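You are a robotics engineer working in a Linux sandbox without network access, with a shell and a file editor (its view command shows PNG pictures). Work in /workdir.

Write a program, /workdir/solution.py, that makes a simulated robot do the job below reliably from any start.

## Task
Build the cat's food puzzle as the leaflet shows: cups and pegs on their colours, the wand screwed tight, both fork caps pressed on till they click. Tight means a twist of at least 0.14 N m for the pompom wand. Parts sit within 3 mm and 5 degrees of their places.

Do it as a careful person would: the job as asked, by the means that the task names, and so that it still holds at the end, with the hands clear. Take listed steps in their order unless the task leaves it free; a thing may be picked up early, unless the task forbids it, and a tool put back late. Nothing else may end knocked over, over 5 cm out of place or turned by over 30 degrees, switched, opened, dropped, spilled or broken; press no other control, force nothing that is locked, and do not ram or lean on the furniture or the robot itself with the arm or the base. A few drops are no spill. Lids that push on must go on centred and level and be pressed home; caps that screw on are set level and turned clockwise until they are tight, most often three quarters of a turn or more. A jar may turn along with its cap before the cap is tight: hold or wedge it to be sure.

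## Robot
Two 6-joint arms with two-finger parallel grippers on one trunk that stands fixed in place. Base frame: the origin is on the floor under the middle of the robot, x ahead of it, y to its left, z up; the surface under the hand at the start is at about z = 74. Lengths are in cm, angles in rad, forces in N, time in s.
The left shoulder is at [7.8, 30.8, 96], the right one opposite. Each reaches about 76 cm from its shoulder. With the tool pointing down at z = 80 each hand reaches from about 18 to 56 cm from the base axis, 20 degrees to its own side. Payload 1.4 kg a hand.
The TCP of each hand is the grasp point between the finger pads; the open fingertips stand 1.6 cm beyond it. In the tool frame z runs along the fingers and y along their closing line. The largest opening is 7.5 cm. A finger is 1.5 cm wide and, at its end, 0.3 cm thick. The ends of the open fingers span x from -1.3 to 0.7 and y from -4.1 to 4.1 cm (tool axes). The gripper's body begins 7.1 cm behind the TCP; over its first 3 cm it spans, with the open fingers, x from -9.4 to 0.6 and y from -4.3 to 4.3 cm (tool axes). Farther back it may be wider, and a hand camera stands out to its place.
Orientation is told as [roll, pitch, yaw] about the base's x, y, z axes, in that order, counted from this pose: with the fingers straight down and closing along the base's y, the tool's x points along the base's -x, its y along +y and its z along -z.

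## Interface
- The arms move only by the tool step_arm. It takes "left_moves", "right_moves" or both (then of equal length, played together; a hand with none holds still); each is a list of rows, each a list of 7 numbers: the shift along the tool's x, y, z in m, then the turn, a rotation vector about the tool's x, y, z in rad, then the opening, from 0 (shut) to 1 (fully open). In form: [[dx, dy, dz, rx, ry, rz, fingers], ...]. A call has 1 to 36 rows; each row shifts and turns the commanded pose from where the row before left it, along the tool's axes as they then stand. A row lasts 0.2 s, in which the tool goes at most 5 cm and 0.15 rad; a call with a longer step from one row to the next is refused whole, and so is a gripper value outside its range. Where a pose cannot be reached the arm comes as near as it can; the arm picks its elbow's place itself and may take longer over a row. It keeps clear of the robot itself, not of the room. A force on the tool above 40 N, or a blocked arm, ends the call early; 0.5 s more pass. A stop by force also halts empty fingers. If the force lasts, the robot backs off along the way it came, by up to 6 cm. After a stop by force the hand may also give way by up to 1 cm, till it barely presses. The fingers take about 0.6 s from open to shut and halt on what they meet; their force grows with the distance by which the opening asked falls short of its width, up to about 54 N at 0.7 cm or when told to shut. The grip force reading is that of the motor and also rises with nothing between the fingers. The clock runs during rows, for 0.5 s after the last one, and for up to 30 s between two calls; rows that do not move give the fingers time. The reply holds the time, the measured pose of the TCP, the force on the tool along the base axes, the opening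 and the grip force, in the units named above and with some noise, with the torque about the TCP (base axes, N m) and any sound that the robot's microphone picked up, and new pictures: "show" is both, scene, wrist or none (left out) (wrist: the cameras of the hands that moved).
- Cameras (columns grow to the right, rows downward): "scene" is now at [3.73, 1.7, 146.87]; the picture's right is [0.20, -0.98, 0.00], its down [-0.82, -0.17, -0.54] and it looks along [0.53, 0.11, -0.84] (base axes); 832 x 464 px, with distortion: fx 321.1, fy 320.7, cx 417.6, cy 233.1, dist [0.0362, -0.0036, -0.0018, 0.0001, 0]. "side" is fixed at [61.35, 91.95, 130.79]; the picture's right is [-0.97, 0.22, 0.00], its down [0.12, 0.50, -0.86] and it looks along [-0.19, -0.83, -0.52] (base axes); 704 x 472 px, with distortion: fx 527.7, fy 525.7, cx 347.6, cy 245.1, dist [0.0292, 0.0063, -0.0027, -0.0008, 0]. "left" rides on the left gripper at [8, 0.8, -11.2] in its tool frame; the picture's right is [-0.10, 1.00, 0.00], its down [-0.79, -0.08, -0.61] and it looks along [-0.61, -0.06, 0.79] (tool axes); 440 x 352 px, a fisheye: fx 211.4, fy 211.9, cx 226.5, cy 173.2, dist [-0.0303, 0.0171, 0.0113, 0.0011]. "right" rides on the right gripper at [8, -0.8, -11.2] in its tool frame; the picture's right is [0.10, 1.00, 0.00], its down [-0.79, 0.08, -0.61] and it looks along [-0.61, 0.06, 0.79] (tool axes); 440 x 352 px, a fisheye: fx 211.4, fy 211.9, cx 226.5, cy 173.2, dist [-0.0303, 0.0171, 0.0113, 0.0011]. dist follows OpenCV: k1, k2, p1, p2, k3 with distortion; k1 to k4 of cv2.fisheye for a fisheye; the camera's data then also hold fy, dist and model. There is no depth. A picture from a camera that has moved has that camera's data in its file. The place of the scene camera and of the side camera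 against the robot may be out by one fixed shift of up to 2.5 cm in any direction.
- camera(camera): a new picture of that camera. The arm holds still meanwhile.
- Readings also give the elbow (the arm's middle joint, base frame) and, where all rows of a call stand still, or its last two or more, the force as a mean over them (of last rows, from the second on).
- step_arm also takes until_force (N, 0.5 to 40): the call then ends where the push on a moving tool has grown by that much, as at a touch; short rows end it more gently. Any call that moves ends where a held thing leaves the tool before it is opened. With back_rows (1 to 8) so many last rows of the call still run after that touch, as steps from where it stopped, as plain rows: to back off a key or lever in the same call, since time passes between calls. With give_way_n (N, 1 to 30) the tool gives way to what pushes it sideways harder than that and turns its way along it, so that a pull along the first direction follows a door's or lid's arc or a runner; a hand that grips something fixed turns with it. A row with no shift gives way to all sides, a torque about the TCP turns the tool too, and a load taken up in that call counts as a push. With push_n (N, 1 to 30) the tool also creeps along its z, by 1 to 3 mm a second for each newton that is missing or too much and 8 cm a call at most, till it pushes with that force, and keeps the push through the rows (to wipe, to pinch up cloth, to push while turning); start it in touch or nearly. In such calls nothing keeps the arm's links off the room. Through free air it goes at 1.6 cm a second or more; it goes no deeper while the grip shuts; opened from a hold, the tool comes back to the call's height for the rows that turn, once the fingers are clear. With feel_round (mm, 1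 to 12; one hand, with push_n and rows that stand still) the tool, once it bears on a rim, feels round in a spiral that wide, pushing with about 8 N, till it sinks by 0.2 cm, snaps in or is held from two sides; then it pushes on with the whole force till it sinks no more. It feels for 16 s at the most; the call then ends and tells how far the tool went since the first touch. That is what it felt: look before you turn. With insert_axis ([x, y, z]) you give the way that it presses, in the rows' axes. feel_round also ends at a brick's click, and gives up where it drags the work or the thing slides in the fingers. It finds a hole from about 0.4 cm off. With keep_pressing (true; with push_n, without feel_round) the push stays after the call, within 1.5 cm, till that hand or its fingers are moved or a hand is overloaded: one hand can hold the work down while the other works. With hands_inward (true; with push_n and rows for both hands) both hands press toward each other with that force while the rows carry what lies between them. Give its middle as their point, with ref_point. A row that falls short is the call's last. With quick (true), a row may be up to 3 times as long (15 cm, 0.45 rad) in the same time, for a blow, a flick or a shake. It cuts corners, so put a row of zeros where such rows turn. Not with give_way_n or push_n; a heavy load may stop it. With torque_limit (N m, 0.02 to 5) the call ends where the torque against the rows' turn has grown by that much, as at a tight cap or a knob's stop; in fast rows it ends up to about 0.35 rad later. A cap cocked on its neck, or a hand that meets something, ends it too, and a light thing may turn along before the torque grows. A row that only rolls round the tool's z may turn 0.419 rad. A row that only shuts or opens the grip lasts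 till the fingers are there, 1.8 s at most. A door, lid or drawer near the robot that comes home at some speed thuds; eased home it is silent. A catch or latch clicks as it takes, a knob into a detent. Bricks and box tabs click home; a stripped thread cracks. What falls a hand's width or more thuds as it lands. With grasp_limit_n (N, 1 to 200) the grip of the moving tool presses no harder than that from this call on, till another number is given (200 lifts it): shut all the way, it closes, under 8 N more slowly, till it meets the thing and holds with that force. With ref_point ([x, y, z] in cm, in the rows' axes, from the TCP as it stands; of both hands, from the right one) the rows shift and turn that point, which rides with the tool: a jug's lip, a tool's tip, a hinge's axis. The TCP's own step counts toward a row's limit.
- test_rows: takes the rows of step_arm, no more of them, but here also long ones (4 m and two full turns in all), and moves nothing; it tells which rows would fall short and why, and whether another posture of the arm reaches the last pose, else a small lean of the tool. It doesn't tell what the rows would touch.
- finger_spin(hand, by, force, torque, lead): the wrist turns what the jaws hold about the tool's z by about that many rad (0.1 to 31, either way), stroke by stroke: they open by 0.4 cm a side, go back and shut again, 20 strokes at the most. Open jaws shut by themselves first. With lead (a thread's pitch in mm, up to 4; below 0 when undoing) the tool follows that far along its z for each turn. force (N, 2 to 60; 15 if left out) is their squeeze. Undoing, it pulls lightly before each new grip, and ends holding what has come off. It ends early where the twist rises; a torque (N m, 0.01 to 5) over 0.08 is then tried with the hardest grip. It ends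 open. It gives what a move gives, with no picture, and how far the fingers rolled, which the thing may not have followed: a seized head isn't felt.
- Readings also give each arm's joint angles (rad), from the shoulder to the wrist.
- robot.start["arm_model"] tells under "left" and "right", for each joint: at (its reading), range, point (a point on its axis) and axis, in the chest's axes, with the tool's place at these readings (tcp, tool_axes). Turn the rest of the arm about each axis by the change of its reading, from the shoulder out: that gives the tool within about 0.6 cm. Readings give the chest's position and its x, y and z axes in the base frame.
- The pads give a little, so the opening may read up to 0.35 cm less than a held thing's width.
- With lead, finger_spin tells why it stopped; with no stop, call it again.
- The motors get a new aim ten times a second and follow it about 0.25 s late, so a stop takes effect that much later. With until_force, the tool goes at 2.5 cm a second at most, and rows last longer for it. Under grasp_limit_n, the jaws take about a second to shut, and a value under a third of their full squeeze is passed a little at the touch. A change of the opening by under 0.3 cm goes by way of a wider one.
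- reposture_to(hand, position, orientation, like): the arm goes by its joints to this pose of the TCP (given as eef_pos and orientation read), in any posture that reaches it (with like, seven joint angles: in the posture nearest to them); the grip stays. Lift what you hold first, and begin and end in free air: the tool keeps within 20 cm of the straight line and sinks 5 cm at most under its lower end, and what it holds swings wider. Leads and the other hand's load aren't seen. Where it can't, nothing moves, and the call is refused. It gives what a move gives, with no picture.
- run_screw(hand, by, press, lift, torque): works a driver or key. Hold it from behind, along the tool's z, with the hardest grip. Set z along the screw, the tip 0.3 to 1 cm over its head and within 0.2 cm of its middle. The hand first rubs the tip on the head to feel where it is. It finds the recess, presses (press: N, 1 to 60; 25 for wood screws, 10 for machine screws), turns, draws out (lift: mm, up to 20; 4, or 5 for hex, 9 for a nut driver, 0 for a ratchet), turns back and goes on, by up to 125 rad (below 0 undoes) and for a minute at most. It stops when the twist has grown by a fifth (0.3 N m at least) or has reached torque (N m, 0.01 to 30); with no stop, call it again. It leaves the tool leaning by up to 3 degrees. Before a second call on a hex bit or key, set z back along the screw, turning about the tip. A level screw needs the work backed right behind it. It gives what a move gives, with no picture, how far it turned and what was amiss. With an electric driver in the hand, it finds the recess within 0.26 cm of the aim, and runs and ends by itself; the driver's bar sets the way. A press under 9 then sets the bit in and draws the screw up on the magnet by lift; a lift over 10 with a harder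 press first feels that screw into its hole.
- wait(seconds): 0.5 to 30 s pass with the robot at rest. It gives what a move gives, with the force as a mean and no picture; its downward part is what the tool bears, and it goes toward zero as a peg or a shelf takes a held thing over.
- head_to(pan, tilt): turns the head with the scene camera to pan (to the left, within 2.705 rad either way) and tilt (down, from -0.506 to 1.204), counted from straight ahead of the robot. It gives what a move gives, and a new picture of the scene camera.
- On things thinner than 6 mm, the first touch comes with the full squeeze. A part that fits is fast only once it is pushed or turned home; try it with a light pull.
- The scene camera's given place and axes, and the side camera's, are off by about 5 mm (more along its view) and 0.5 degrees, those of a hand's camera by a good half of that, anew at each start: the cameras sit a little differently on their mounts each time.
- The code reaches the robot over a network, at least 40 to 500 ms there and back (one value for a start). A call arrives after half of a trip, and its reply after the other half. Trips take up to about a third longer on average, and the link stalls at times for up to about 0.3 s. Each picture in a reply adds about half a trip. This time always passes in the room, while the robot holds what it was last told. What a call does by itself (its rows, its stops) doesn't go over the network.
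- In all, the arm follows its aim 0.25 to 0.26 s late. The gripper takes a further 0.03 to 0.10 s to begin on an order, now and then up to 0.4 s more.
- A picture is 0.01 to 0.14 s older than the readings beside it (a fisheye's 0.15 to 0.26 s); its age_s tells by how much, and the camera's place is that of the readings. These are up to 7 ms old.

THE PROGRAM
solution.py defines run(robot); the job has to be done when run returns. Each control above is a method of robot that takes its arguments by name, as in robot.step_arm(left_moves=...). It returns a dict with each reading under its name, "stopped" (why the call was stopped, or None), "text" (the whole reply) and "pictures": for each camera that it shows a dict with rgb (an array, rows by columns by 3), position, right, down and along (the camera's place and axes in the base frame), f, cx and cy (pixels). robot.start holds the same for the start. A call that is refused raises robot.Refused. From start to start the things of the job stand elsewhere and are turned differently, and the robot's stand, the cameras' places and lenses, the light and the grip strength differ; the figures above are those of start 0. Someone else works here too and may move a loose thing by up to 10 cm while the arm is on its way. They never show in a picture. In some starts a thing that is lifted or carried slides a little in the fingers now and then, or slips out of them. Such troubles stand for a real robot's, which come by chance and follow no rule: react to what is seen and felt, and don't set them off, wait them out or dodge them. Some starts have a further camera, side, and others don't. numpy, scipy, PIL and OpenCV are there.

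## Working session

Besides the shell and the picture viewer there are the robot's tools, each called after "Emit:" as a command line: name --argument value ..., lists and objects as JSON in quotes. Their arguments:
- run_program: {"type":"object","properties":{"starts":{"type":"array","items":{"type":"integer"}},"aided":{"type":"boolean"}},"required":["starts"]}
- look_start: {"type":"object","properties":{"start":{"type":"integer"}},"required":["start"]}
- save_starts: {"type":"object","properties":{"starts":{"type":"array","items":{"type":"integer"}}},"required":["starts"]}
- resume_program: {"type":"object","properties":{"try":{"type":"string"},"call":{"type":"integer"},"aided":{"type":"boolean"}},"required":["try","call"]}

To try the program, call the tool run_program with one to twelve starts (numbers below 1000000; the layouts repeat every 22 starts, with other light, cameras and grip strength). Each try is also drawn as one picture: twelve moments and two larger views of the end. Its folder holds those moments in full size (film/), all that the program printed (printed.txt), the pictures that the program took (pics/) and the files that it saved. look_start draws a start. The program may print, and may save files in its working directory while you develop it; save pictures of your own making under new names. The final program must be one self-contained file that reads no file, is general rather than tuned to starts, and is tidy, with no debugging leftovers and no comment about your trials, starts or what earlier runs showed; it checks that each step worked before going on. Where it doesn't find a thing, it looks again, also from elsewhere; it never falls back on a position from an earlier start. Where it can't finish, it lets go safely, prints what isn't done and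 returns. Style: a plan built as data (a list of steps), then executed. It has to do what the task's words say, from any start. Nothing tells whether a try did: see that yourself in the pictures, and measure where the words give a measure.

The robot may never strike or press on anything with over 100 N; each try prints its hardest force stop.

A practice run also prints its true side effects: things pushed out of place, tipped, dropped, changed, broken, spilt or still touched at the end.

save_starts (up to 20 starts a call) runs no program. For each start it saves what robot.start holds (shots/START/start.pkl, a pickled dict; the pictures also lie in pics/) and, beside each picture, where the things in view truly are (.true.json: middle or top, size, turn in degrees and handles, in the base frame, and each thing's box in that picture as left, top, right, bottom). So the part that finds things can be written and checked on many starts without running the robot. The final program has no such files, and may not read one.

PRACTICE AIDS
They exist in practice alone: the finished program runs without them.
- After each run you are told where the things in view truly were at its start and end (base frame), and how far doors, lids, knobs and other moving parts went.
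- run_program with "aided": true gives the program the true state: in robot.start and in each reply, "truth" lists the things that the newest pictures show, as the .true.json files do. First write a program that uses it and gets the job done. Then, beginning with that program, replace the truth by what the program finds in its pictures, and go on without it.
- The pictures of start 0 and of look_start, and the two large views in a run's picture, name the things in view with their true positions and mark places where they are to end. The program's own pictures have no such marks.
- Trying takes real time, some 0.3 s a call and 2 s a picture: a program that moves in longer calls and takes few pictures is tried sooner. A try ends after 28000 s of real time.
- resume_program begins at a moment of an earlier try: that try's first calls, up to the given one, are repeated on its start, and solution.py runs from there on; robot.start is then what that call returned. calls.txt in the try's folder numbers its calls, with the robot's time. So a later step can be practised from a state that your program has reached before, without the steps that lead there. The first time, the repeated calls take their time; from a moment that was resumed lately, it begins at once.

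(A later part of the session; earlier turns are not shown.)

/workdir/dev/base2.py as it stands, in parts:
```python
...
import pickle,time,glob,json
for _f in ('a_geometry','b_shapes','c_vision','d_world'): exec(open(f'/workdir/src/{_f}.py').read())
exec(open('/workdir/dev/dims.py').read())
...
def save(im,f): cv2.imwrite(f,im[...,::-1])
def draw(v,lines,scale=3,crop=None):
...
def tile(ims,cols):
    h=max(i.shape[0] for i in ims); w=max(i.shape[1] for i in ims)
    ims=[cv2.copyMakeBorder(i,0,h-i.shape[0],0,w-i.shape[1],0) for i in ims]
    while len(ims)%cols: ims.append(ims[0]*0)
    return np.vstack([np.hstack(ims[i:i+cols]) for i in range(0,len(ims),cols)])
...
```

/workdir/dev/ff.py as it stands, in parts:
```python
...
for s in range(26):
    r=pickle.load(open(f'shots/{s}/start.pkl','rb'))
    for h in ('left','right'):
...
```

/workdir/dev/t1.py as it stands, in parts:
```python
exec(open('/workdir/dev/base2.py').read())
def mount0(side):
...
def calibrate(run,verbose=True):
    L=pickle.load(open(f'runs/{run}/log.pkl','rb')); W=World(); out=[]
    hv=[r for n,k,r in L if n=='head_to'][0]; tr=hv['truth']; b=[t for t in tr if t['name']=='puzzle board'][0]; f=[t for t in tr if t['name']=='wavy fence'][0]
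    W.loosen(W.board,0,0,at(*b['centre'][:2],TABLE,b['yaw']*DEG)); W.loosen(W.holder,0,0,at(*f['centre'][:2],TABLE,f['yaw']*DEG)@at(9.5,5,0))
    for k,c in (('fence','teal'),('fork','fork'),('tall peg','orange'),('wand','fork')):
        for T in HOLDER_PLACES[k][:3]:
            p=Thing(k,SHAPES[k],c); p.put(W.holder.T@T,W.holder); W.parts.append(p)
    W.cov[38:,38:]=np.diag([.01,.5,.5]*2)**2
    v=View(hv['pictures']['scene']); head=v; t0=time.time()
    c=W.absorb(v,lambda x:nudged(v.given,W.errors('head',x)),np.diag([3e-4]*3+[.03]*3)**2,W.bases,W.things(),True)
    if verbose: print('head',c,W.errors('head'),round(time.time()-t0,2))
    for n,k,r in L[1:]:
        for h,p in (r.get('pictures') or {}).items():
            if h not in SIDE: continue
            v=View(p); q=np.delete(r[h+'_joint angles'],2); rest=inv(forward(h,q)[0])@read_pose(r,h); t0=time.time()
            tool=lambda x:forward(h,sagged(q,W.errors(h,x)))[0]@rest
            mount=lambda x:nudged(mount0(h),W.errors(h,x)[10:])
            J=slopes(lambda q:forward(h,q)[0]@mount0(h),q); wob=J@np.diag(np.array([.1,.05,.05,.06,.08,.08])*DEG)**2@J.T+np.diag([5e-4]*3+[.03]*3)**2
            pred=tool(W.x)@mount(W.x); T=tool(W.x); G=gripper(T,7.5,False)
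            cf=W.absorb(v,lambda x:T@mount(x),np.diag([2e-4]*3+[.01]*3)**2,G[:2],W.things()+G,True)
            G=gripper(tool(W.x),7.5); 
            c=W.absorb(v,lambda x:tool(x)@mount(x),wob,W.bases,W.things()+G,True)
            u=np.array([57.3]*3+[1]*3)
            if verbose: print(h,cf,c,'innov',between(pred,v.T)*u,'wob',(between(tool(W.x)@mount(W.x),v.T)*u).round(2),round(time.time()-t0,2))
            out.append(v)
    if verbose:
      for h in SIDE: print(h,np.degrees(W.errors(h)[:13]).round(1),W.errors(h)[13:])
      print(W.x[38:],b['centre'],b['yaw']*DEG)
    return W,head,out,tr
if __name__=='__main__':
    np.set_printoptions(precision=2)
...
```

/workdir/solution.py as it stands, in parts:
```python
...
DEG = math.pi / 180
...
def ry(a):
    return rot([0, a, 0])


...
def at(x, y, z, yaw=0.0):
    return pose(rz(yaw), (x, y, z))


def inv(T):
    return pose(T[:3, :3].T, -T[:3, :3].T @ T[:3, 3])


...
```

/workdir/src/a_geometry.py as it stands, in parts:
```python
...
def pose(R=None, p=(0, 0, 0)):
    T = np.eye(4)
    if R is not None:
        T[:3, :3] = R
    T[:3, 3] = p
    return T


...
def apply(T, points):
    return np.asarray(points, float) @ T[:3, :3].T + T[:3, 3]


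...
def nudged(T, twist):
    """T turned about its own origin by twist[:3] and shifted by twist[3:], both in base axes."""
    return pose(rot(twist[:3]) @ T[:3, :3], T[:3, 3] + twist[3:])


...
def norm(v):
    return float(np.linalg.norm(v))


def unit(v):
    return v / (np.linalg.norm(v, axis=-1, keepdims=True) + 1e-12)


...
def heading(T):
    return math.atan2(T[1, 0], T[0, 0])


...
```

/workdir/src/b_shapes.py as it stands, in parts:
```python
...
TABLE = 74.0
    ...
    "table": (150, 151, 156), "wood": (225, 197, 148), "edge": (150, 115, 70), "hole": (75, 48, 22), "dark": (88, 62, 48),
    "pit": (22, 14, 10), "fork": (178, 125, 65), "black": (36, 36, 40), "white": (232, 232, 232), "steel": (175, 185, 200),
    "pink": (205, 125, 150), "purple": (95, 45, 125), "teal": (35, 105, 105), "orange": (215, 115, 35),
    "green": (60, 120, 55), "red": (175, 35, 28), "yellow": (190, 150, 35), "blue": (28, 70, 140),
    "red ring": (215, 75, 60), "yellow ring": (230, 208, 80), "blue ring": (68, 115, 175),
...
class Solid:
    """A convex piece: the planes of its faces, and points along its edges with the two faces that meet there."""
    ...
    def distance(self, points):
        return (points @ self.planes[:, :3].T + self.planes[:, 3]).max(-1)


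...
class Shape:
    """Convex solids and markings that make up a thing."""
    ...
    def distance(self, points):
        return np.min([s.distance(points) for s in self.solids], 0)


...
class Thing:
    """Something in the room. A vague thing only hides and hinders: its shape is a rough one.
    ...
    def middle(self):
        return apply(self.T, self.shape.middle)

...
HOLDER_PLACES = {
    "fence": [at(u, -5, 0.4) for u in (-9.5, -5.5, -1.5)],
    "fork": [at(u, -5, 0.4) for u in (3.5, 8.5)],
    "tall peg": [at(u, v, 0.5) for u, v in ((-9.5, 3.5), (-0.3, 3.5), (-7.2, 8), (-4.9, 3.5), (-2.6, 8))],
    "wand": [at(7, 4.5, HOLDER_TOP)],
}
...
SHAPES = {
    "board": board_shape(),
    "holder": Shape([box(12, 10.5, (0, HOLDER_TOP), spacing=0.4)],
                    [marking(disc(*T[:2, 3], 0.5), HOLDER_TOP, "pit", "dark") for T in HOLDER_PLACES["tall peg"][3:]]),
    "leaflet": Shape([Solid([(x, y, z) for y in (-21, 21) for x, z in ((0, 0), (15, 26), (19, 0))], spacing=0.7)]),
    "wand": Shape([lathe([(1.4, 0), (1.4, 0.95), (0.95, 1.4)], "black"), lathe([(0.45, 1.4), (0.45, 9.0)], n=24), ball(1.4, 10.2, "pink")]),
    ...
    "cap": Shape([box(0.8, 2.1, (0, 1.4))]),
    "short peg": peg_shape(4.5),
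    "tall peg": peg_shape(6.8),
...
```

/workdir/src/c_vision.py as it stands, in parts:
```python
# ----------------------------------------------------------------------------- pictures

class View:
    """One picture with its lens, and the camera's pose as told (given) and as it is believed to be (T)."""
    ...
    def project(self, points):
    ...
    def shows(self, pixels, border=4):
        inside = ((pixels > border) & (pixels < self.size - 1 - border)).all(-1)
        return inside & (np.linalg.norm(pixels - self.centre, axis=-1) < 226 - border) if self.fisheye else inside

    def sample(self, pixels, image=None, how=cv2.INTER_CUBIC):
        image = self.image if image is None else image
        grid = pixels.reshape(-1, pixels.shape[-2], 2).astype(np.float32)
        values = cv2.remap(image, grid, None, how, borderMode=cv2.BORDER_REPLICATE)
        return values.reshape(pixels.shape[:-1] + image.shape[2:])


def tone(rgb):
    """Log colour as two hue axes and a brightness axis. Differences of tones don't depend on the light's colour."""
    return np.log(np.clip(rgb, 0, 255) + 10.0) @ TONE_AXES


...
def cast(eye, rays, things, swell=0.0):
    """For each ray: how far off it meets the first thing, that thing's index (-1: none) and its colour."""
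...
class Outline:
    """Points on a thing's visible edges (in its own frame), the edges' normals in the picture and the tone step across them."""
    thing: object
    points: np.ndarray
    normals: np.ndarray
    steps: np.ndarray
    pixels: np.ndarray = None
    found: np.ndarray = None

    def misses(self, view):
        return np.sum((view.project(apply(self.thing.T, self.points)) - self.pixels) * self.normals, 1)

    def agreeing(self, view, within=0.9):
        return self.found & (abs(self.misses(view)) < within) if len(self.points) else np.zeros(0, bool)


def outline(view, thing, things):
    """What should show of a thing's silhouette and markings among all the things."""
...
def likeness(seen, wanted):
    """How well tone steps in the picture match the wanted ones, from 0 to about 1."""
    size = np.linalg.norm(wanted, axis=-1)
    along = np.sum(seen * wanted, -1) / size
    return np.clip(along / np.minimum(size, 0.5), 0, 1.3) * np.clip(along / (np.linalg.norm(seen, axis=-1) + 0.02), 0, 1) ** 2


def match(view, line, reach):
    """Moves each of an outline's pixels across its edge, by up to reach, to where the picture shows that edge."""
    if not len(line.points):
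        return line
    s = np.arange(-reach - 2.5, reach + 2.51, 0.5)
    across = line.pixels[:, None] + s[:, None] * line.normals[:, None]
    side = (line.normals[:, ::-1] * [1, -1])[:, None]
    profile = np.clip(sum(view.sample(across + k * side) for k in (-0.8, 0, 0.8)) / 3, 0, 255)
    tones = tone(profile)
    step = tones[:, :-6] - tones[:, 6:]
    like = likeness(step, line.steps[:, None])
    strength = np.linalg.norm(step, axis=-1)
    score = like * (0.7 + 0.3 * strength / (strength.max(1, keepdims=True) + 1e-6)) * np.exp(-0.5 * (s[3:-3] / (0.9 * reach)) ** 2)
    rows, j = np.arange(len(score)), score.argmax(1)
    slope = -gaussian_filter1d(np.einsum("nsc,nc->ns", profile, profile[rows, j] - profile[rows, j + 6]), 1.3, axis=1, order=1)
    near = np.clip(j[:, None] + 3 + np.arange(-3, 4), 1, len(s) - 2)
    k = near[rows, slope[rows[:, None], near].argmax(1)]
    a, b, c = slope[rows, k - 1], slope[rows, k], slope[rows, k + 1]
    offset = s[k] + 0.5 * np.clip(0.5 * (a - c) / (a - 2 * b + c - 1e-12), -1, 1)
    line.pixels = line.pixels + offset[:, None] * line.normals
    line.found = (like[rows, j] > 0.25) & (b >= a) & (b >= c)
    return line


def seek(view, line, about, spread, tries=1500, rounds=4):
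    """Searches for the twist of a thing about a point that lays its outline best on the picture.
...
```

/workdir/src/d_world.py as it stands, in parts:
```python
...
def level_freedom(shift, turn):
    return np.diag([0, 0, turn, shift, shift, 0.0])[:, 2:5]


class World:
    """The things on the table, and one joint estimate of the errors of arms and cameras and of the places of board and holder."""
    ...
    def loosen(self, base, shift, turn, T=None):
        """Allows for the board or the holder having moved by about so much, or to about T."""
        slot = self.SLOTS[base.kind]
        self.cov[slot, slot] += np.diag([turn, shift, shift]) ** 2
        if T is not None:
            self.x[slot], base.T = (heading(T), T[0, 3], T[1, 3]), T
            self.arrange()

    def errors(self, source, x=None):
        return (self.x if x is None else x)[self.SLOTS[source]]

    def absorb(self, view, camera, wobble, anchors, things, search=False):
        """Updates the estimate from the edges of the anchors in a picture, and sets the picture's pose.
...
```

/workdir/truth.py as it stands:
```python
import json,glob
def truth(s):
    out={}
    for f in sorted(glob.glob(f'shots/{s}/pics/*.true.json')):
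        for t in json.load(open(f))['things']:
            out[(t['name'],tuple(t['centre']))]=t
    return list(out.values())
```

View /workdir/v/a.png

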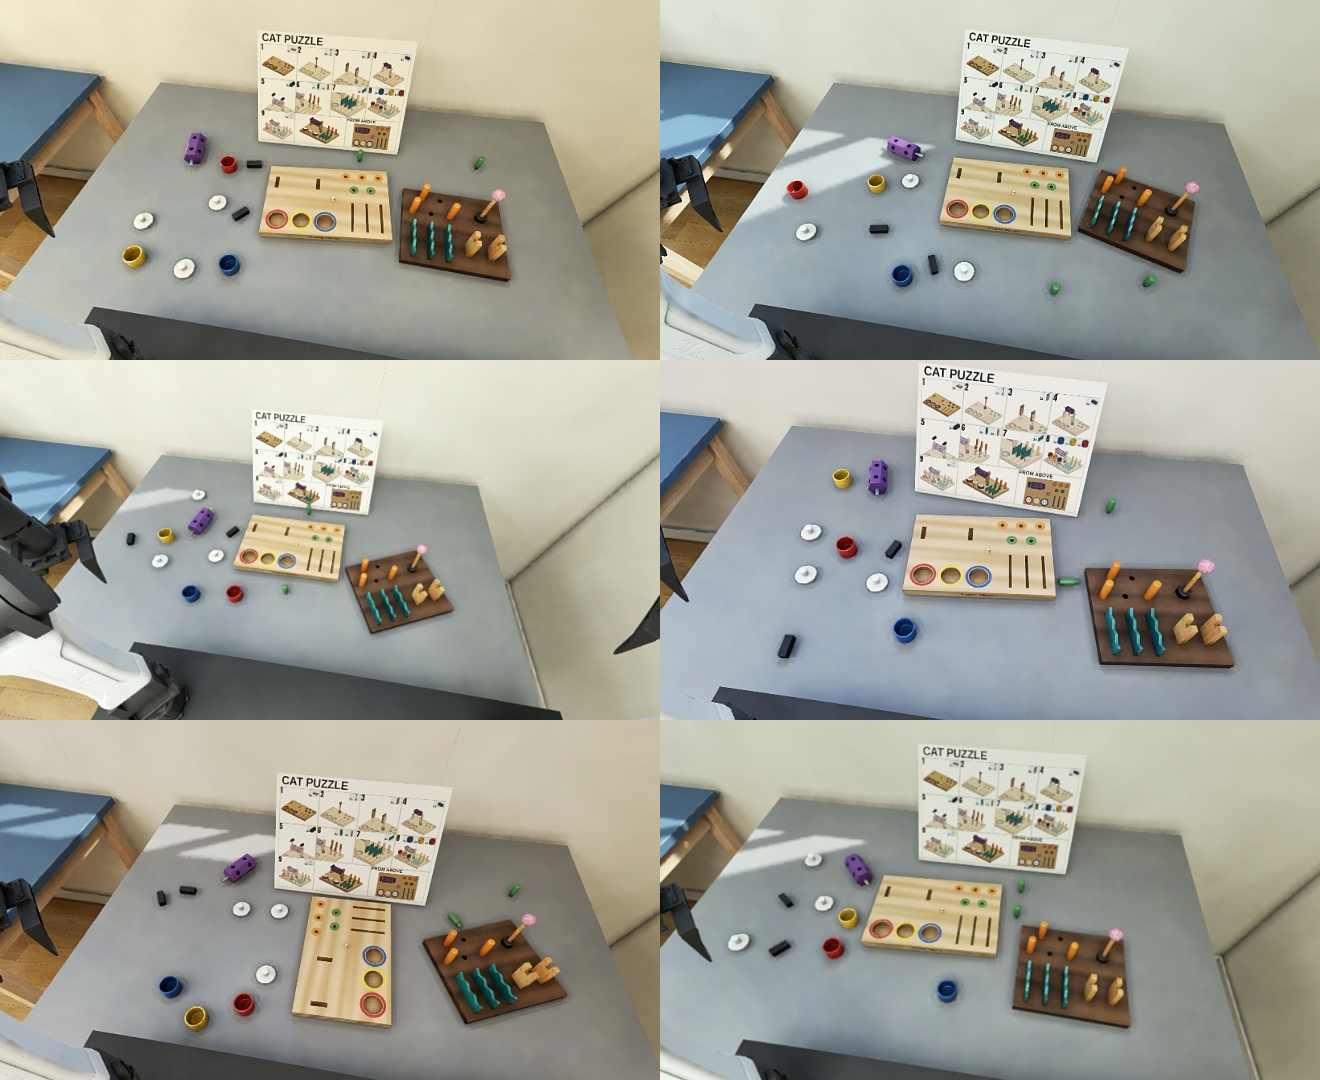

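```bash
cd /workdir; cat > src/e_find.py <<'E'
# ----------------------------------------------------------------------------- finding things


def resting(kind, R):
    """The pose of a thing that is turned by R and lies on the table, with its middle over the origin."""
    shape = SHAPES[kind]
    return pose(R, np.r_[-(R @ shape.middle)[:2], TABLE - (shape.corners @ R[2]).min()])


UPRIGHT, LYING = np.eye(3), ry(math.pi / 2)
RESTS = {kind: [resting(kind, R) for R in turns] for kind, turns in {
    "wand": [UPRIGHT], "fork": [UPRIGHT, LYING], "drum": [UPRIGHT], "cap": [UPRIGHT], "short peg": [UPRIGHT, LYING],
    "tall peg": [UPRIGHT, LYING], "fence": [UPRIGHT, LYING], "cup": [UPRIGHT, LYING], "lid": [UPRIGHT]}.items()}
ROUND = ("wand", "short peg", "tall peg", "cup", "lid")
CELL = 0.3
AREA = np.stack(np.meshgrid(np.arange(17, 88, CELL), np.arange(-68, 78, CELL), indexing="ij"), -1)


def upright(T):
    return T[2, 2] > 0.95


def table_map(view, height):
    """The picture as seen from above at a height over the table, in tones against the table's own."""
    pixels = view.project(np.dstack([AREA, np.full(AREA.shape[:2], TABLE + height)]))
    tones, shown = view.sample(pixels, view.tones, cv2.INTER_LINEAR), view.shows(pixels)
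    inner = shown & (abs(AREA - (50, 8)) < (26, 52)).all(-1)
    return (tones - np.median(tones[inner], 0)) * shown[..., None] if inner.any() else tones * 0


def blobs(view, colour, radius, height, count):
    """The places where a patch of this colour and about this radius stands out most."""
    tones, wanted = table_map(view, height), tone(np.array(COLOURS[colour])) - tone(np.array(COLOURS["table"]))
    along = tones @ unit(wanted)
    like = np.clip(along / norm(wanted), 0, 1) * np.clip(along / (np.linalg.norm(tones, axis=-1) + 0.02), 0, 1) ** 6
    stands_out = cv2.GaussianBlur(like, (0, 0), 0.6 * radius / CELL) - cv2.GaussianBlur(like, (0, 0), 1.3 * radius / CELL)
    peaks = (stands_out == cv2.dilate(stands_out, np.ones((9, 9)))) & (stands_out > 0.02)
    return AREA[peaks][np.argsort(-stands_out[peaks])][:count]


def shown_well(view, thing, things):
    """How well a picture bears out a thing at its pose, from 0 to about 1."""
    line = match(view, outline(view, thing, things), 2)
    if len(line.points) < 8:
        return 0.0
    return min(1.0, seek(view, line, view.eye, np.zeros((6, 1)), 1, 4)[1]) * line.agreeing(view).sum() / (len(line.points) + 3)


def best_pose(view, thing, things, guesses, spread, tries=60, keep=3):
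    """Tries out guesses of a thing's pose, each within its spread, and fits the likeliest. Returns the best score and pose."""
    probe, rough, fitted = Thing(thing.kind, thing.shape, thing.colour), [], [(0.0, None)]
    things = [t for t in things if t is not thing]
    for guess in guesses:
        probe.T = guess
        weights, score = seek(view, outline(view, probe, things), guess[:3, 3], spread, tries, 3)
        rough.append((score, nudged(guess, spread @ weights)))
    for _, probe.T in sorted(rough, key=lambda entry: -entry[0])[:keep]:
        fit([view], probe, things, spread, (3, 2))
        fitted.append((shown_well(view, probe, things), probe.T))
    return max(fitted, key=lambda entry: entry[0])


def ways_to_lie(kind, place):
    """The poses in which a part may rest on the table at a place."""
    for rest in RESTS[kind]:
        turns = 1 if kind in ROUND and upright(rest) else 8 if upright(rest) else 16
        for k in range(turns):
            yield at(*place, 0, k * math.pi / 8) @ rest


def find_on_table(view, part, things, count=4):
    """Looks for a part all over the table, apart from the other things. Returns the best score and pose."""
    others = [t for t in things if t is not part]
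    height = min(1.5, part.shape.middle[2] + 2.1 * (part.kind == "drum"))
    places = blobs(view, part.colour, min(2.2, 0.6 * part.shape.radius), height, 60)
    points = np.c_[places, np.full(len(places), TABLE + height)]
    far = cast(view.eye, unit(points - view.eye), others)[0]
    free = places[far > np.linalg.norm(points - view.eye, axis=1) + 0.3]
    found = [(0.0, None)]
    for place in free[:count]:
        found.append(best_pose(view, part, others, ways_to_lie(part.kind, place), level_freedom(0.6, 0.15)))
        if found[-1][0] > 0.7:
            break
    return max(found, key=lambda entry: entry[0])


def find_base(view, base):
    """Looks for the board, or for the holder with its usual load. Returns the best score and pose."""
    solids = list(base.shape.solids)
    if base.kind == "holder":
        solids += [Solid(apply(T, solid.corners), colour) for kind, colour in (("fence", "teal"), ("fork", "fork"))
                   for T in HOLDER_PLACES[kind] for solid in SHAPES[kind].solids[:1]]
    probe, found = Thing(base.kind, Shape(solids, [base.shape.markings]), base.colour), [(0.0, None)]
    for place in blobs(view, base.colour, 9, 2, 4):
        guesses = [at(*place, TABLE, yaw) for yaw in np.arange(0, 2 * math.pi, 12 * DEG)]
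        score, T = best_pose(view, probe, [], guesses, level_freedom(2, 0.07), 150)
        found.append((score, T))
        if score > 0.3:
            break
    return max(found, key=lambda entry: entry[0])


def find_leaflet(view, leaflet, things):
    guesses = [at(x, y, TABLE) for x in range(58, 86, 6) for y in range(-24, 41, 8)]
    return best_pose(view, leaflet, things, guesses, level_freedom(3, 0.1), 150)


E
sed -i "s/'c_vision','d_world')/'c_vision','d_world','e_find')/" dev/base2.py
cat > dev/t2.py <<'E'
exec(open('/workdir/dev/base2.py').read())
from truth import truth
np.set_printoptions(precision=2)
PARTS=[('wand','fork')]+[('fork','fork')]*2+[('fence','teal')]*3+[('tall peg','orange')]*3+[('drum','purple')]+[('cup',c) for c in CUP_WELLS]+[('lid','white')]*3+[('cap','black')]*2+[('short peg','green')]*2
def survey(s):
    if s<11: r=[r for n,k,r in pickle.load(open(f'runs/007_start{s}/log.pkl','rb')) if n=='head_to'][0]
    else: r=pickle.load(open(f'shots/{s}/start.pkl','rb')); r['truth']=truth(s)
    v=View(r['pictures']['scene']); W=World(); t0=time.time(); tr=r['truth']; out=[]
    cam=lambda x:nudged(v.given,W.errors('head',x)); wob=np.diag([3e-4]*3+[.03]*3)**2
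    for b in (W.board,W.holder):
        sc,T=find_base(v,b); out.append('%s %.2f'%(b.kind[:2],sc)); W.loosen(b,0,0,T); c=W.absorb(v,cam,wob,W.bases,W.things(),True)
    out.append(str(c))
    sc,W.leaflet.T=find_leaflet(v,W.leaflet,W.things()); out.append('leaf %.2f'%sc)
    b=[t for t in tr if t['name']=='puzzle board'][0]; F=at(*b['centre'][:2],TABLE,b['yaw']*DEG)@inv(W.board.T); t1=time.time()
    for k,c in PARTS:
        p=Thing(k,SHAPES[k],c)
        if k in HOLDER_PLACES:
            p.put(W.holder.T@HOLDER_PLACES[k][sum(q.kind==k for q in W.parts)],W.holder); W.parts.append(p); continue
        sc,p.T=find_on_table(v,p,W.things()); e=''
        if p.T is not None:
            W.parts.append(p)
            if k not in('cap','drum'): e='/%.1f'%min(norm(apply(F,p.middle)-t['centre']) for t in tr)
        out.append('%s %.2f%s'%(k[:3],sc,e))
    out.append('|'+' '.join('%.1f'%shown_well(v,p,W.things()) for p in W.parts[:9]))
    print(s,' '.join(out),'%.0f+%.0fs'%(t1-t0,time.time()-t1),flush=True)
    return W,v,F
if __name__=='__main__':
    ims=[]
    for s in map(int,sys.argv[1:]):
        W,v,F=survey(s); ims.append(draw(v,[match(v,outline(v,t,W.things()),2) for t in W.things()],2)[80:760,300:1400])
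        pickle.dump([(t.kind,t.colour,F@t.T) for t in W.things()],open(f'dev/lay{s}.pkl','wb'))
        save(ims[-1],f'v/s{s}.png')
E
(python3 dev/t2.py 0 1 2 3 4 5 6 7 8 9 10 > /tmp/o1 2>&1 & python3 dev/t2.py 11 12 13 14 15 16 17 18 19 20 21 >/tmp/o2 2>&1; wait); cat /tmp/o1 /tmp/o2
```

```text
0 bo 0.28 ho 0.63 [(417, 480), (161, 168)] leaf 0.28 dru 0.45 cup 0.81/1.0 cup 0.75/1.2 cup 0.77/0.6 lid 0.81/0.4 lid 0.83/0.3 lid 0.78/0.3 cap 0.89 cap 0.88 sho 0.52/0.3 sho 0.48/0.2 |0.2 0.3 0.2 0.3 0.4 0.5 0.2 0.3 0.6 10+5s
1 bo 0.56 ho 0.64 [(428, 475), (162, 169)] leaf 0.40 dru 0.27 cup 0.88/0.3 cup 0.78/0.9 cup 0.72/0.4 lid 0.88/0.1 lid 0.86/0.2 lid 0.86/0.2 cap 0.89 cap 0.86 sho 0.54/0.1 sho 0.48/0.1 |0.3 0.3 0.4 0.4 0.3 0.4 0.3 0.3 0.7 5+5s
2 bo 0.28 ho 0.64 [(331, 404), (144, 150)] leaf 0.25 dru 0.35 cup 0.90/0.8 cup 0.82/1.1 cup 0.55/0.9 lid 0.71/0.1 lid 0.69/0.1 lid 0.70/0.1 cap 0.88 cap 0.86 sho 0.46/1.9 sho 0.42/0.2 |0.3 0.3 0.1 0.5 0.5 0.7 0.1 0.2 0.5 9+5s
3 bo 0.42 ho 0.68 [(487, 519), (193, 201)] leaf 0.36 dru 0.51 cup 0.92/1.0 cup 0.82/1.1 cup 0.74/0.4 lid 0.78/0.3 lid 0.78/0.3 lid 0.78/0.3 cap 0.92 cap 0.91 sho 0.46/2.2 sho 0.18/0.4 |0.4 0.4 0.2 0.5 0.5 0.6 0.3 0.6 0.8 5+6s
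4 bo 0.30 ho 0.68 [(478, 529), (174, 187)] leaf 0.42 dru 0.14 cup 0.74/0.3 cup 0.67/0.4 cup 0.78/0.2 lid 0.84/0.1 lid 0.80/0.1 lid 0.85/0.1 cap 0.88 cap 0.88 sho 0.45/0.4 sho 0.28/22.5 |0.3 0.2 0.1 0.7 0.7 0.8 0.3 0.3 0.5 10+6s
5 bo 0.47 ho 0.57 [(445, 493), (173, 180)] leaf 0.32 dru 0.48 cup 0.78/0.8 cup 0.75/0.8 cup 0.83/0.3 lid 0.83/0.2 lid 0.80/0.2 lid 0.80/0.2 cap 0.92 cap 0.84 sho 0.43/0.4 sho 0.42/0.2 |0.3 0.3 0.3 0.3 0.2 0.4 0.2 0.4 0.4 5+6s
6 bo 0.07 ho 0.69 [(374, 468), (148, 153)] leaf 0.36 dru 0.41 cup 0.89/0.9 cup 0.81/1.0 cup 0.90/0.9 lid 0.74/0.2 lid 0.76/0.2 lid 0.73/0.2 cap 0.89 cap 0.90 sho 0.48/0.1 sho 0.25/0.2 |0.3 0.3 0.2 0.5 0.6 0.7 0.2 0.3 0.5 9+5s
7 bo 0.54 ho 0.70 [(443, 490), (173, 185)] leaf 0.42 dru 0.46 cup 0.89/0.7 cup 0.77/0.3 cup 0.88/0.8 lid 0.82/0.2 lid 0.85/0.2 lid 0.85/0.2 cap 0.90 cap 0.90 sho 0.55/0.1 sho 0.49/0.3 |0.4 0.3 0.3 0.5 0.6 0.6 0.3 0.4 0.6 5+6s
8 bo 0.05 ho 0.72 [(430, 477), (141, 149)] leaf 0.32 dru 0.36 cup 0.90/0.3 cup 0.76/0.5 cup 0.85/0.4 lid 0.12/31.1 lid 0.75/0.2 lid 0.09/34.7 cap 0.88 cap 0.88 sho 0.34/2.2 sho 0.33/0.1 |0.2 0.2 0.1 0.4 0.5 0.6 0.2 0.3 0.5 8+6s
9 bo 0.06 ho 0.54 [(465, 500), (161, 166)] leaf 0.32 dru 0.27 cup 0.70/0.5 cup 0.57/0.6 cup 0.56/0.9 lid 0.73/0.2 lid 0.73/0.2 lid 0.73/0.2 cap 0.90 cap 0.88 sho 0.41/0.2 sho 0.16/0.3 |0.3 0.4 0.4 0.3 0.2 0.3 0.3 0.3 0.5 9+7s
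10 bo 0.41 ho 0.61 [(426, 477), (155, 163)] leaf 0.30 dru 0.36 cup 0.78/0.3 cup 0.71/0.3 cup 0.76/0.9 lid 0.85/0.1 lid 0.71/0.0 lid 0.75/0.0 cap 0.88 cap 0.73 sho 0.41/0.1 sho 0.32/0.1 |0.3 0.4 0.2 0.4 0.4 0.5 0.3 0.3 0.5 5+6s
11 bo 0.02 ho 0.08 [(78, 418), (35, 78)] leaf 0.32 dru 0.26 cup 0.90/5.2 cup 0.84/19.6 cup 0.87/18.6 lid 0.67/14.7 lid 0.71/13.4 lid 0.75/13.4 cap 0.90 cap 0.90 sho 0.40/24.2 sho 0.24/3.3 |0.0 0.0 0.0 0.0 0.1 0.0 0.0 0.0 0.0 13+5s
12 bo 0.07 ho 0.57 [(451, 519), (173, 186)] leaf 0.45 dru 0.25 cup 0.86/0.4 cup 0.75/0.7 cup 0.69/0.5 lid 0.78/0.1 lid 0.71/0.1 lid 0.70/0.1 cap 0.80 cap 0.44 sho 0.47/0.2 sho 0.46/0.1 |0.2 0.3 0.3 0.3 0.3 0.4 0.3 0.3 0.7 6+7s
13 bo 0.02 ho 0.13 [(472, 554), (58, 166)] leaf 0.36 dru 0.39 cup 0.83/0.8 cup 0.68/0.8 cup 0.64/0.3 lid 0.72/0.0 lid 0.72/0.0 lid 0.72/0.0 cap 0.91 cap 0.82 sho 0.46/0.1 sho 0.14/24.1 |0.0 0.0 0.0 0.0 0.6 0.6 0.0 0.0 0.0 12+7s
14 bo 0.42 ho 0.37 [(541, 573), (124, 181)] leaf 0.79 dru 0.42 cup 0.89/1.0 cup 0.71/0.3 cup 0.76/0.1 lid 0.89/0.1 lid 0.88/0.1 lid 0.88/0.1 cap 0.90 cap 0.40 sho 0.59/0.2 sho 0.29/11.3 |0.0 0.3 0.1 0.3 0.4 0.0 0.3 0.0 0.7 7+6s
15 bo 0.05 ho 0.51 [(498, 532), (133, 155)] leaf 0.28 dru 0.39 cup 0.84/0.2 cup 0.55/0.9 cup 0.79/0.3 lid 0.73/0.2 lid 0.68/0.1 lid 0.71/0.1 cap 0.86 cap 0.29 sho 0.40/0.2 sho 0.31/0.2 |0.0 0.1 0.1 0.4 0.5 0.7 0.3 0.4 0.6 8+7s
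16 bo 0.40 ho 0.44 [(493, 536), (148, 194)] leaf 0.29 dru 0.38 cup 0.90/0.9 cup 0.65/0.9 cup 0.13/2.6 lid 0.74/0.2 lid 0.80/0.2 lid 0.80/0.2 cap 0.88 cap 0.89 sho 0.47/0.2 sho 0.15/29.0 |0.2 0.3 0.3 0.4 0.4 0.3 0.3 0.1 0.5 5+6s
17 bo 0.01 ho 0.49 [(505, 532), (144, 182)] leaf 0.36 dru 0.44 cup 0.83/0.8 cup 0.78/0.5 cup 0.86/0.4 lid 0.76/0.1 lid 0.81/0.1 lid 0.81/0.1 cap 0.90 cap 0.89 sho 0.45/0.1 sho 0.39/0.3 |0.2 0.4 0.3 0.3 0.5 0.6 0.3 0.6 0.6 9+6s
18 bo 0.08 ho 0.52 [(431, 479), (143, 164)] leaf 0.34 dru 0.52 cup 0.86/0.8 cup 0.63/0.8 cup 0.70/0.8 lid 0.81/0.2 lid 0.79/0.0 lid 0.77/0.0 cap 0.90 cap 0.42 sho 0.37/0.2 sho 0.37/0.2 |0.2 0.4 0.0 0.4 0.5 0.7 0.4 0.5 0.7 9+7s
19 bo 0.27 ho 0.35 [(389, 474), (113, 152)] leaf 0.34 dru 0.35 cup 0.91/0.7 cup 0.67/0.7 cup 0.90/0.9 lid 0.85/0.3 lid 0.84/0.3 lid 0.84/0.3 cap 0.91 cap 0.89 sho 0.43/2.0 sho 0.34/2.1 |0.1 0.3 0.1 0.3 0.2 0.1 0.4 0.1 0.2 9+6s
20 bo 0.37 ho 0.50 [(468, 532), (152, 185)] leaf 0.50 dru 0.44 cup 0.83/0.3 cup 0.76/0.4 cup 0.79/0.4 lid 0.90/0.0 lid 0.84/0.0 lid 0.80/0.1 cap 0.91 cap 0.91 sho 0.51/0.4 sho 0.37/0.2 |0.0 0.1 0.4 0.3 0.4 0.5 0.4 0.6 0.6 5+6s
21 bo 0.33 ho 0.44 [(359, 423), (111, 141)] leaf 0.26 dru 0.42 cup 0.90/0.6 cup 0.78/1.2 cup 0.87/0.6 lid 0.71/0.4 lid 0.69/0.5 lid 0.69/0.5 cap 0.89 cap 0.90 sho 0.53/0.1 sho 0.48/0.1 |0.0 0.0 0.0 0.5 0.6 0.7 0.2 0.3 0.6 5+5s
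```

```bash
cd /workdir; cat > /tmp/c.py <<'E'
__name__='x'; exec(open('dev/t2.py').read())
ims=[]
for s in (3,4):
    W,v,F=survey(s); L=[match(v,outline(v,t,W.things()),2) for t in W.things()]
    for t in W.things():
        if t.kind in('drum','short peg') or t.colour=='red' or t is W.parts[1] or t is W.parts[0]: ims.append(draw(v,L,7,(v.project(t.middle),19))); 
        if t.kind=='drum' or t.kind=='short peg':
            l=outline(v,t,W.things()); a,b=(v.sample(l.pixels+k*1.3*l.normals,v.tones,1) for k in(-1,1)); print(t.kind,np.median(a-b,0),np.median(l.steps,0),np.median(v.sample(l.pixels-2*l.normals),0),np.median(v.sample(l.pixels+2*l.normals),0))
save(tile(ims,6),'v/a.png')
E
python3 /tmp/c.py
```

```text
3 bo 0.42 ho 0.68 [(487, 519), (193, 201)] leaf 0.36 dru 0.51 cup 0.92/1.0 cup 0.82/1.1 cup 0.74/0.4 lid 0.78/0.3 lid 0.78/0.3 lid 0.78/0.3 cap 0.92 cap 0.91 sho 0.46/2.2 sho 0.18/0.4 |0.4 0.4 0.2 0.5 0.5 0.6 0.3 0.6 0.8 6+5s
drum [ 0.15 -0.19 -0.19] [ 0.46 -0.44 -0.44] [ 82.36  62.41 117.75] [123.77 131.14 139.89]
short peg [-0.22  0.11 -0.27] [-0.43  0.34 -0.51] [ 57.6  115.86  67.6 ] [117.52 126.26 129.83]
short peg [-0.14  0.07 -0.16] [-0.43  0.34 -0.51] [58.12 98.22 67.09] [105.97 119.74 121.84]
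4 bo 0.30 ho 0.68 [(478, 529), (174, 187)] leaf 0.42 dru 0.14 cup 0.74/0.3 cup 0.67/0.4 cup 0.78/0.2 lid 0.84/0.1 lid 0.80/0.1 lid 0.85/0.1 cap 0.88 cap 0.88 sho 0.45/0.4 sho 0.28/22.5 |0.3 0.2 0.1 0.7 0.7 0.8 0.3 0.3 0.5 10+6s
drum [ 0.04 -0.05 -0.1 ] [ 0.46 -0.44 -0.44] [ 93.07  68.78 103.9 ] [122.48 117.75 126.21]
short peg [-0.22  0.12 -0.17] [-0.43  0.34 -0.51] [ 64.32 115.28  58.49] [109.88 107.17  97.97]
short peg [ 0.02  0.03 -0.87] [-0.43  0.34 -0.51] [6.8  5.7  4.83] [134.81 134.73 132.83]
```

View /workdir/v/a.png

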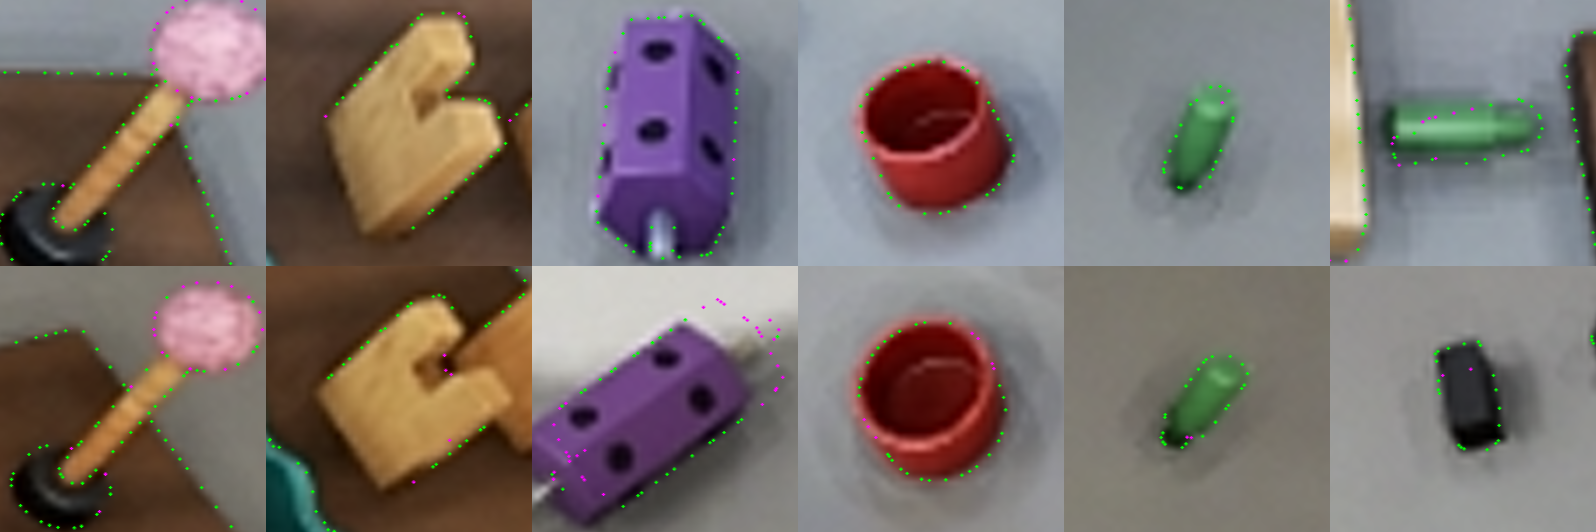

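```bash
cd /workdir; python3 - <<'E'
import re
s=open('src/b_shapes.py').read()
s=s.replace('"purple": (95, 45, 125)','"purple": (100, 60, 132)').replace('"green": (60, 120, 55)','"green": (68, 124, 70)').replace('"pink": (205, 125, 150)','"pink": (218, 155, 182)').replace('"fork": (178, 125, 65)','"fork": (195, 148, 88)')
open('src/b_shapes.py','w').write(s)
s=open('src/c_vision.py').read()
s=s.replace("np.clip(along / np.minimum(size, 0.5), 0, 1.3)","np.clip(along / np.minimum(0.7 * size, 0.35), 0, 1.3)")
s=s.replace("    found: np.ndarray = None\n","    found: np.ndarray = None\n    like: np.ndarray = None\n")
s=s.replace("    line.found = (like[rows, j] > 0.25) & (b >= a) & (b >= c)\n","    line.like = np.minimum(like[rows, j], 1)\n    line.found = (line.like > 0.28) & (b >= a) & (b >= c)\n")
open('src/c_vision.py','w').write(s)
s=open('src/e_find.py').read()
s=s.replace("    return min(1.0, seek(view, line, view.eye, np.zeros((6, 1)), 1, 4)[1]) * line.agreeing(view).sum() / (len(line.points) + 3)\n",
"""    return np.sum(line.found * np.sqrt(line.like) * np.exp(-0.5 * line.misses(view) ** 2)) / (len(line.points) + 3)
""")
a=s.index('def ways_to_lie'); b=s.index('def find_leaflet')
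s=s[:a]+'''def ways_to_lie(kind, place, fallen):
    """The poses in which a part may rest on the table at a place."""
    for rest in RESTS[kind] if fallen or "peg" in kind else RESTS[kind][:1]:
        turns = 1 if kind in ROUND and upright(rest) else 8 if upright(rest) else 16
        for k in range(turns):
            yield at(*place, 0, k * math.pi / 8) @ rest


def find_on_table(view, part, things, fallen=False, near=None, within=14.0):
    """Looks for a part on the table, apart from the other things. Returns the best score and pose."""
    others = [t for t in things if t is not part]
    height = 2.1 if part.kind == "drum" else min(1.1, part.shape.middle[2])
    places = blobs(view, part.colour, min(2.6, 0.7 * part.shape.radius), height, 80)
    points = np.c_[places, np.full(len(places), TABLE + height)]
    free = cast(view.eye, unit(points - view.eye), others)[0] > np.linalg.norm(points - view.eye, axis=1) + 0.3
    for other in others:
        free &= other.shape.distance(apply(inv(other.T), points)) > (1.0 if other.kind == part.kind else 0.2)
    if near is not None:
        free &= np.linalg.norm(places - near[:2], axis=1) < within
    found = [(0.0, None)]
    for place in places[free][:5]:
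        spread = level_freedom(0.22 * part.shape.radius, 0.15)
        found.append(best_pose(view, part, others, ways_to_lie(part.kind, place, fallen), spread, keep=4))
        if found[-1][0] > 0.65:
            break
    return max(found, key=lambda entry: entry[0])


def find_base(view, base):
    """Looks for the board, or for the holder with its usual load. Returns the best score and pose."""
    solids = list(base.shape.solids)
    if base.kind == "holder":
        solids += [Solid(apply(T, solid.corners), colour) for kind, colour in (("fence", "teal"), ("fork", "fork"))
                   for T in HOLDER_PLACES[kind] for solid in SHAPES[kind].solids[:1]]
    probe, found = Thing(base.kind, Shape(solids, [base.shape.markings]), base.colour), [(0.0, None)]
    for place in blobs(view, base.colour, 9, 2, 6):
        guesses = [at(*place, TABLE, yaw) for yaw in np.arange(0, 2 * math.pi, 12 * DEG)]
        spread = np.c_[level_freedom(2, 0.07), np.r_[0, 0, 0, 1.5 * unit(guesses[0][:3, 3] - view.eye)]]
        score, T = best_pose(view, probe, [], guesses, spread, 150)
        found.append((score, None if T is None else at(T[0, 3], T[1, 3], TABLE, heading(T))))
        if score > 0.5:
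            break
    return max(found, key=lambda entry: entry[0])


'''+s[b:]
open('src/e_find.py','w').write(s)
E
(python3 dev/t2.py 0 1 2 3 4 5 6 7 8 9 10 > /tmp/o1 2>&1 & python3 dev/t2.py 11 12 13 14 15 16 17 18 19 20 21 >/tmp/o2 2>&1; wait); cat /tmp/o1 /tmp/o2 | sed 's/cup //g; s/lid //g'
```

```text
0 bo 0.83 ho 0.84 [(434, 479), (161, 168)] leaf 0.56 dru 0.80 0.81/0.5 0.76/0.7 0.82/0.6 0.86/0.4 0.83/0.3 0.81/0.4 cap 0.87 cap 0.88 sho 0.77/2.0 sho 0.75/1.9 |0.8 0.8 0.6 0.6 0.7 0.7 0.6 0.6 0.8 7+2s
1 bo 0.86 ho 0.81 [(434, 470), (162, 169)] leaf 0.62 dru 0.59 0.85/0.3 0.78/0.5 0.79/0.4 0.88/0.1 0.84/0.2 0.86/0.2 cap 0.89 cap 0.88 sho 0.84/0.1 sho 0.82/0.1 |0.8 0.8 0.8 0.7 0.7 0.7 0.7 0.7 0.8 5+3s
2 bo 0.78 ho 0.87 [(333, 404), (145, 150)] leaf 0.53 dru 0.75 0.82/0.5 0.72/0.3 0.82/0.4 0.81/0.1 0.81/0.0 0.77/0.3 cap 0.87 cap 0.85 sho 0.83/1.9 sho 0.80/0.1 |0.7 0.8 0.6 0.8 0.7 0.8 0.4 0.4 0.7 5+3s
3 bo 0.88 ho 0.84 [(489, 519), (194, 201)] leaf 0.60 dru 0.86 0.80/0.4 0.74/0.5 0.76/0.4 0.81/0.2 0.87/0.3 0.84/0.2 cap 0.90 cap 0.91 sho 0.79/0.2 sho 0.67/0.4 |0.8 0.8 0.7 0.7 0.7 0.8 0.6 0.8 0.8 5+2s
4 bo 0.87 ho 0.83 [(497, 529), (174, 187)] leaf 0.62 dru 0.80 0.79/0.3 0.75/0.4 0.75/0.2 0.85/0.1 0.82/0.1 0.80/0.1 cap 0.88 cap 0.87 sho 0.67/0.6 sho 0.84/0.4 |0.7 0.8 0.6 0.7 0.8 0.9 0.7 0.7 0.8 7+2s
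5 bo 0.85 ho 0.85 [(446, 492), (172, 179)] leaf 0.58 dru 0.83 0.79/0.2 0.71/0.1 0.79/0.4 0.87/0.2 0.78/0.3 0.61/0.3 cap 0.91 cap 0.89 sho 0.77/0.4 sho 0.76/0.2 |0.8 0.8 0.8 0.7 0.6 0.7 0.7 0.7 0.7 5+3s
6 bo 0.75 ho 0.87 [(388, 469), (148, 153)] leaf 0.61 dru 0.79 0.86/0.4 0.79/0.5 0.87/0.3 0.80/0.1 0.76/0.2 0.77/0.1 cap 0.88 cap 0.88 sho 0.79/0.1 sho 0.62/0.2 |0.8 0.8 0.7 0.7 0.7 0.8 0.5 0.6 0.8 6+5s
7 bo 0.87 ho 0.85 [(451, 491), (173, 185)] leaf 0.64 dru 0.74 0.83/0.1 0.79/0.3 0.82/0.2 0.85/0.2 0.83/0.1 0.79/0.1 cap 0.90 cap 0.89 sho 0.85/0.3 sho 0.86/0.1 |0.8 0.8 0.7 0.7 0.7 0.7 0.6 0.7 0.8 5+3s
8 bo 0.32 ho 0.85 [(441, 477), (142, 149)] leaf 0.57 dru 0.78 0.88/0.3 0.79/0.5 0.80/0.3 0.86/0.2 0.83/0.1 0.85/0.1 cap 0.87 cap 0.86 sho 0.71/0.1 sho 0.73/1.8 |0.8 0.8 0.7 0.7 0.7 0.8 0.7 0.6 0.8 8+3s
9 bo 0.87 ho 0.83 [(471, 503), (159, 165)] leaf 0.56 dru 0.67 0.77/0.5 0.74/0.6 0.79/0.4 0.80/0.2 0.78/0.1 0.82/0.2 cap 0.90 cap 0.88 sho 0.84/2.0 sho 0.54/0.3 |0.8 0.8 0.8 0.8 0.6 0.6 0.6 0.6 0.8 5+4s
10 bo 0.84 ho 0.84 [(427, 477), (155, 163)] leaf 0.57 dru 0.76 0.78/0.3 0.75/0.2 0.76/0.3 0.88/0.1 0.87/0.0 0.81/0.1 cap 0.88 cap 0.85 sho 0.73/0.1 sho 0.69/0.1 |0.8 0.8 0.7 0.7 0.7 0.7 0.6 0.6 0.8 5+3s
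11 bo 0.23 ho 0.44 [(248, 430), (51, 140)] leaf 0.62 dru 0.56 0.85/0.5 0.78/0.7 0.81/0.6 0.82/0.3 0.78/0.3 0.57/0.4 cap 0.90 cap 0.89 sho 0.79/0.3 sho 0.48/28.2 |0.0 0.1 0.1 0.1 0.2 0.1 0.0 0.0 0.0 15+4s
12 bo 0.31 ho 0.81 [(474, 521), (174, 187)] leaf 0.66 dru 0.67 0.81/0.4 0.76/0.6 0.77/0.5 0.86/0.1 0.85/0.0 0.33/21.9 cap 0.89 cap 0.56 sho 0.83/0.2 sho 0.81/0.1 |0.7 0.8 0.8 0.6 0.5 0.6 0.7 0.6 0.8 7+4s
13 bo 0.27 ho 0.49 [(472, 553), (117, 160)] leaf 0.61 dru 0.82 0.79/0.3 0.75/0.3 0.70/0.3 0.86/0.0 0.86/0.1 0.85/0.0 cap 0.90 cap 0.88 sho 0.73/1.9 sho 0.83/0.1 |0.0 0.3 0.3 0.7 0.7 0.8 0.6 0.6 0.8 15+4s
14 bo 0.33 ho 0.46 [(208, 584), (123, 179)] leaf 0.79 dru 0.75 0.84/12.2 0.76/3.4 0.76/5.0 0.86/11.3 0.89/3.4 0.82/22.1 cap 0.89 cap 0.61 sho 0.85/16.1 sho 0.62/11.4 |0.0 0.7 0.5 0.6 0.6 0.3 0.7 0.1 0.8 15+6s
15 bo 0.86 ho 0.75 [(497, 530), (134, 154)] leaf 0.58 dru 0.81 0.72/0.3 0.71/0.4 0.82/0.3 0.76/0.1 0.81/0.2 0.82/0.1 cap 0.90 cap 0.50 sho 0.79/0.2 sho 0.70/0.2 |0.4 0.4 0.3 0.7 0.7 0.8 0.6 0.7 0.8 5+3s
16 bo 0.89 ho 0.74 [(505, 539), (150, 194)] leaf 0.51 dru 0.80 0.82/0.4 0.78/0.5 0.37/2.2 0.85/0.2 0.86/0.2 0.63/0.2 cap 0.87 cap 0.89 sho 0.84/0.2 sho 0.46/0.4 |0.5 0.8 0.8 0.7 0.6 0.6 0.7 0.4 0.8 6+4s
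17 bo 0.30 ho 0.73 [(503, 531), (144, 182)] leaf 0.62 dru 0.79 0.80/0.3 0.79/0.5 0.84/0.4 0.83/0.1 0.85/0.1 0.81/0.2 cap 0.88 cap 0.89 sho 0.76/2.0 sho 0.77/0.1 |0.6 0.8 0.7 0.6 0.7 0.7 0.6 0.8 0.8 9+3s
18 bo 0.86 ho 0.77 [(439, 479), (145, 165)] leaf 0.58 dru 0.90 0.82/0.3 0.64/0.3 0.75/0.3 0.88/0.2 0.85/0.1 0.54/0.1 cap 0.88 cap 0.52 sho 0.69/1.9 sho 0.71/0.2 |0.6 0.8 0.2 0.6 0.7 0.8 0.6 0.7 0.8 5+4s
19 bo 0.82 ho 0.68 [(413, 476), (110, 150)] leaf 0.61 dru 0.73 0.85/0.2 0.71/0.0 0.86/0.4 0.83/0.3 0.87/0.4 0.81/0.3 cap 0.90 cap 0.87 sho 0.71/2.0 sho 0.65/2.0 |0.3 0.8 0.4 0.7 0.7 0.4 0.7 0.3 0.5 5+3s
20 bo 0.86 ho 0.75 [(477, 531), (155, 185)] leaf 0.67 dru 0.74 0.79/0.3 0.75/0.3 0.80/0.4 0.88/0.0 0.84/0.1 0.85/0.0 cap 0.90 cap 0.90 sho 0.81/0.4 sho 0.74/0.2 |0.1 0.4 0.8 0.7 0.7 0.8 0.6 0.8 0.8 5+3s
21 bo 0.36 ho 0.47 [(361, 420), (64, 117)] leaf 0.56 dru 0.78 0.84/0.6 0.75/0.6 0.85/0.6 0.87/0.5 0.83/0.4 0.81/0.5 cap 0.89 cap 0.89 sho 0.80/0.2 sho 0.84/0.1 |0.1 0.1 0.2 0.2 0.6 0.6 0.0 0.0 0.0 14+3s
```

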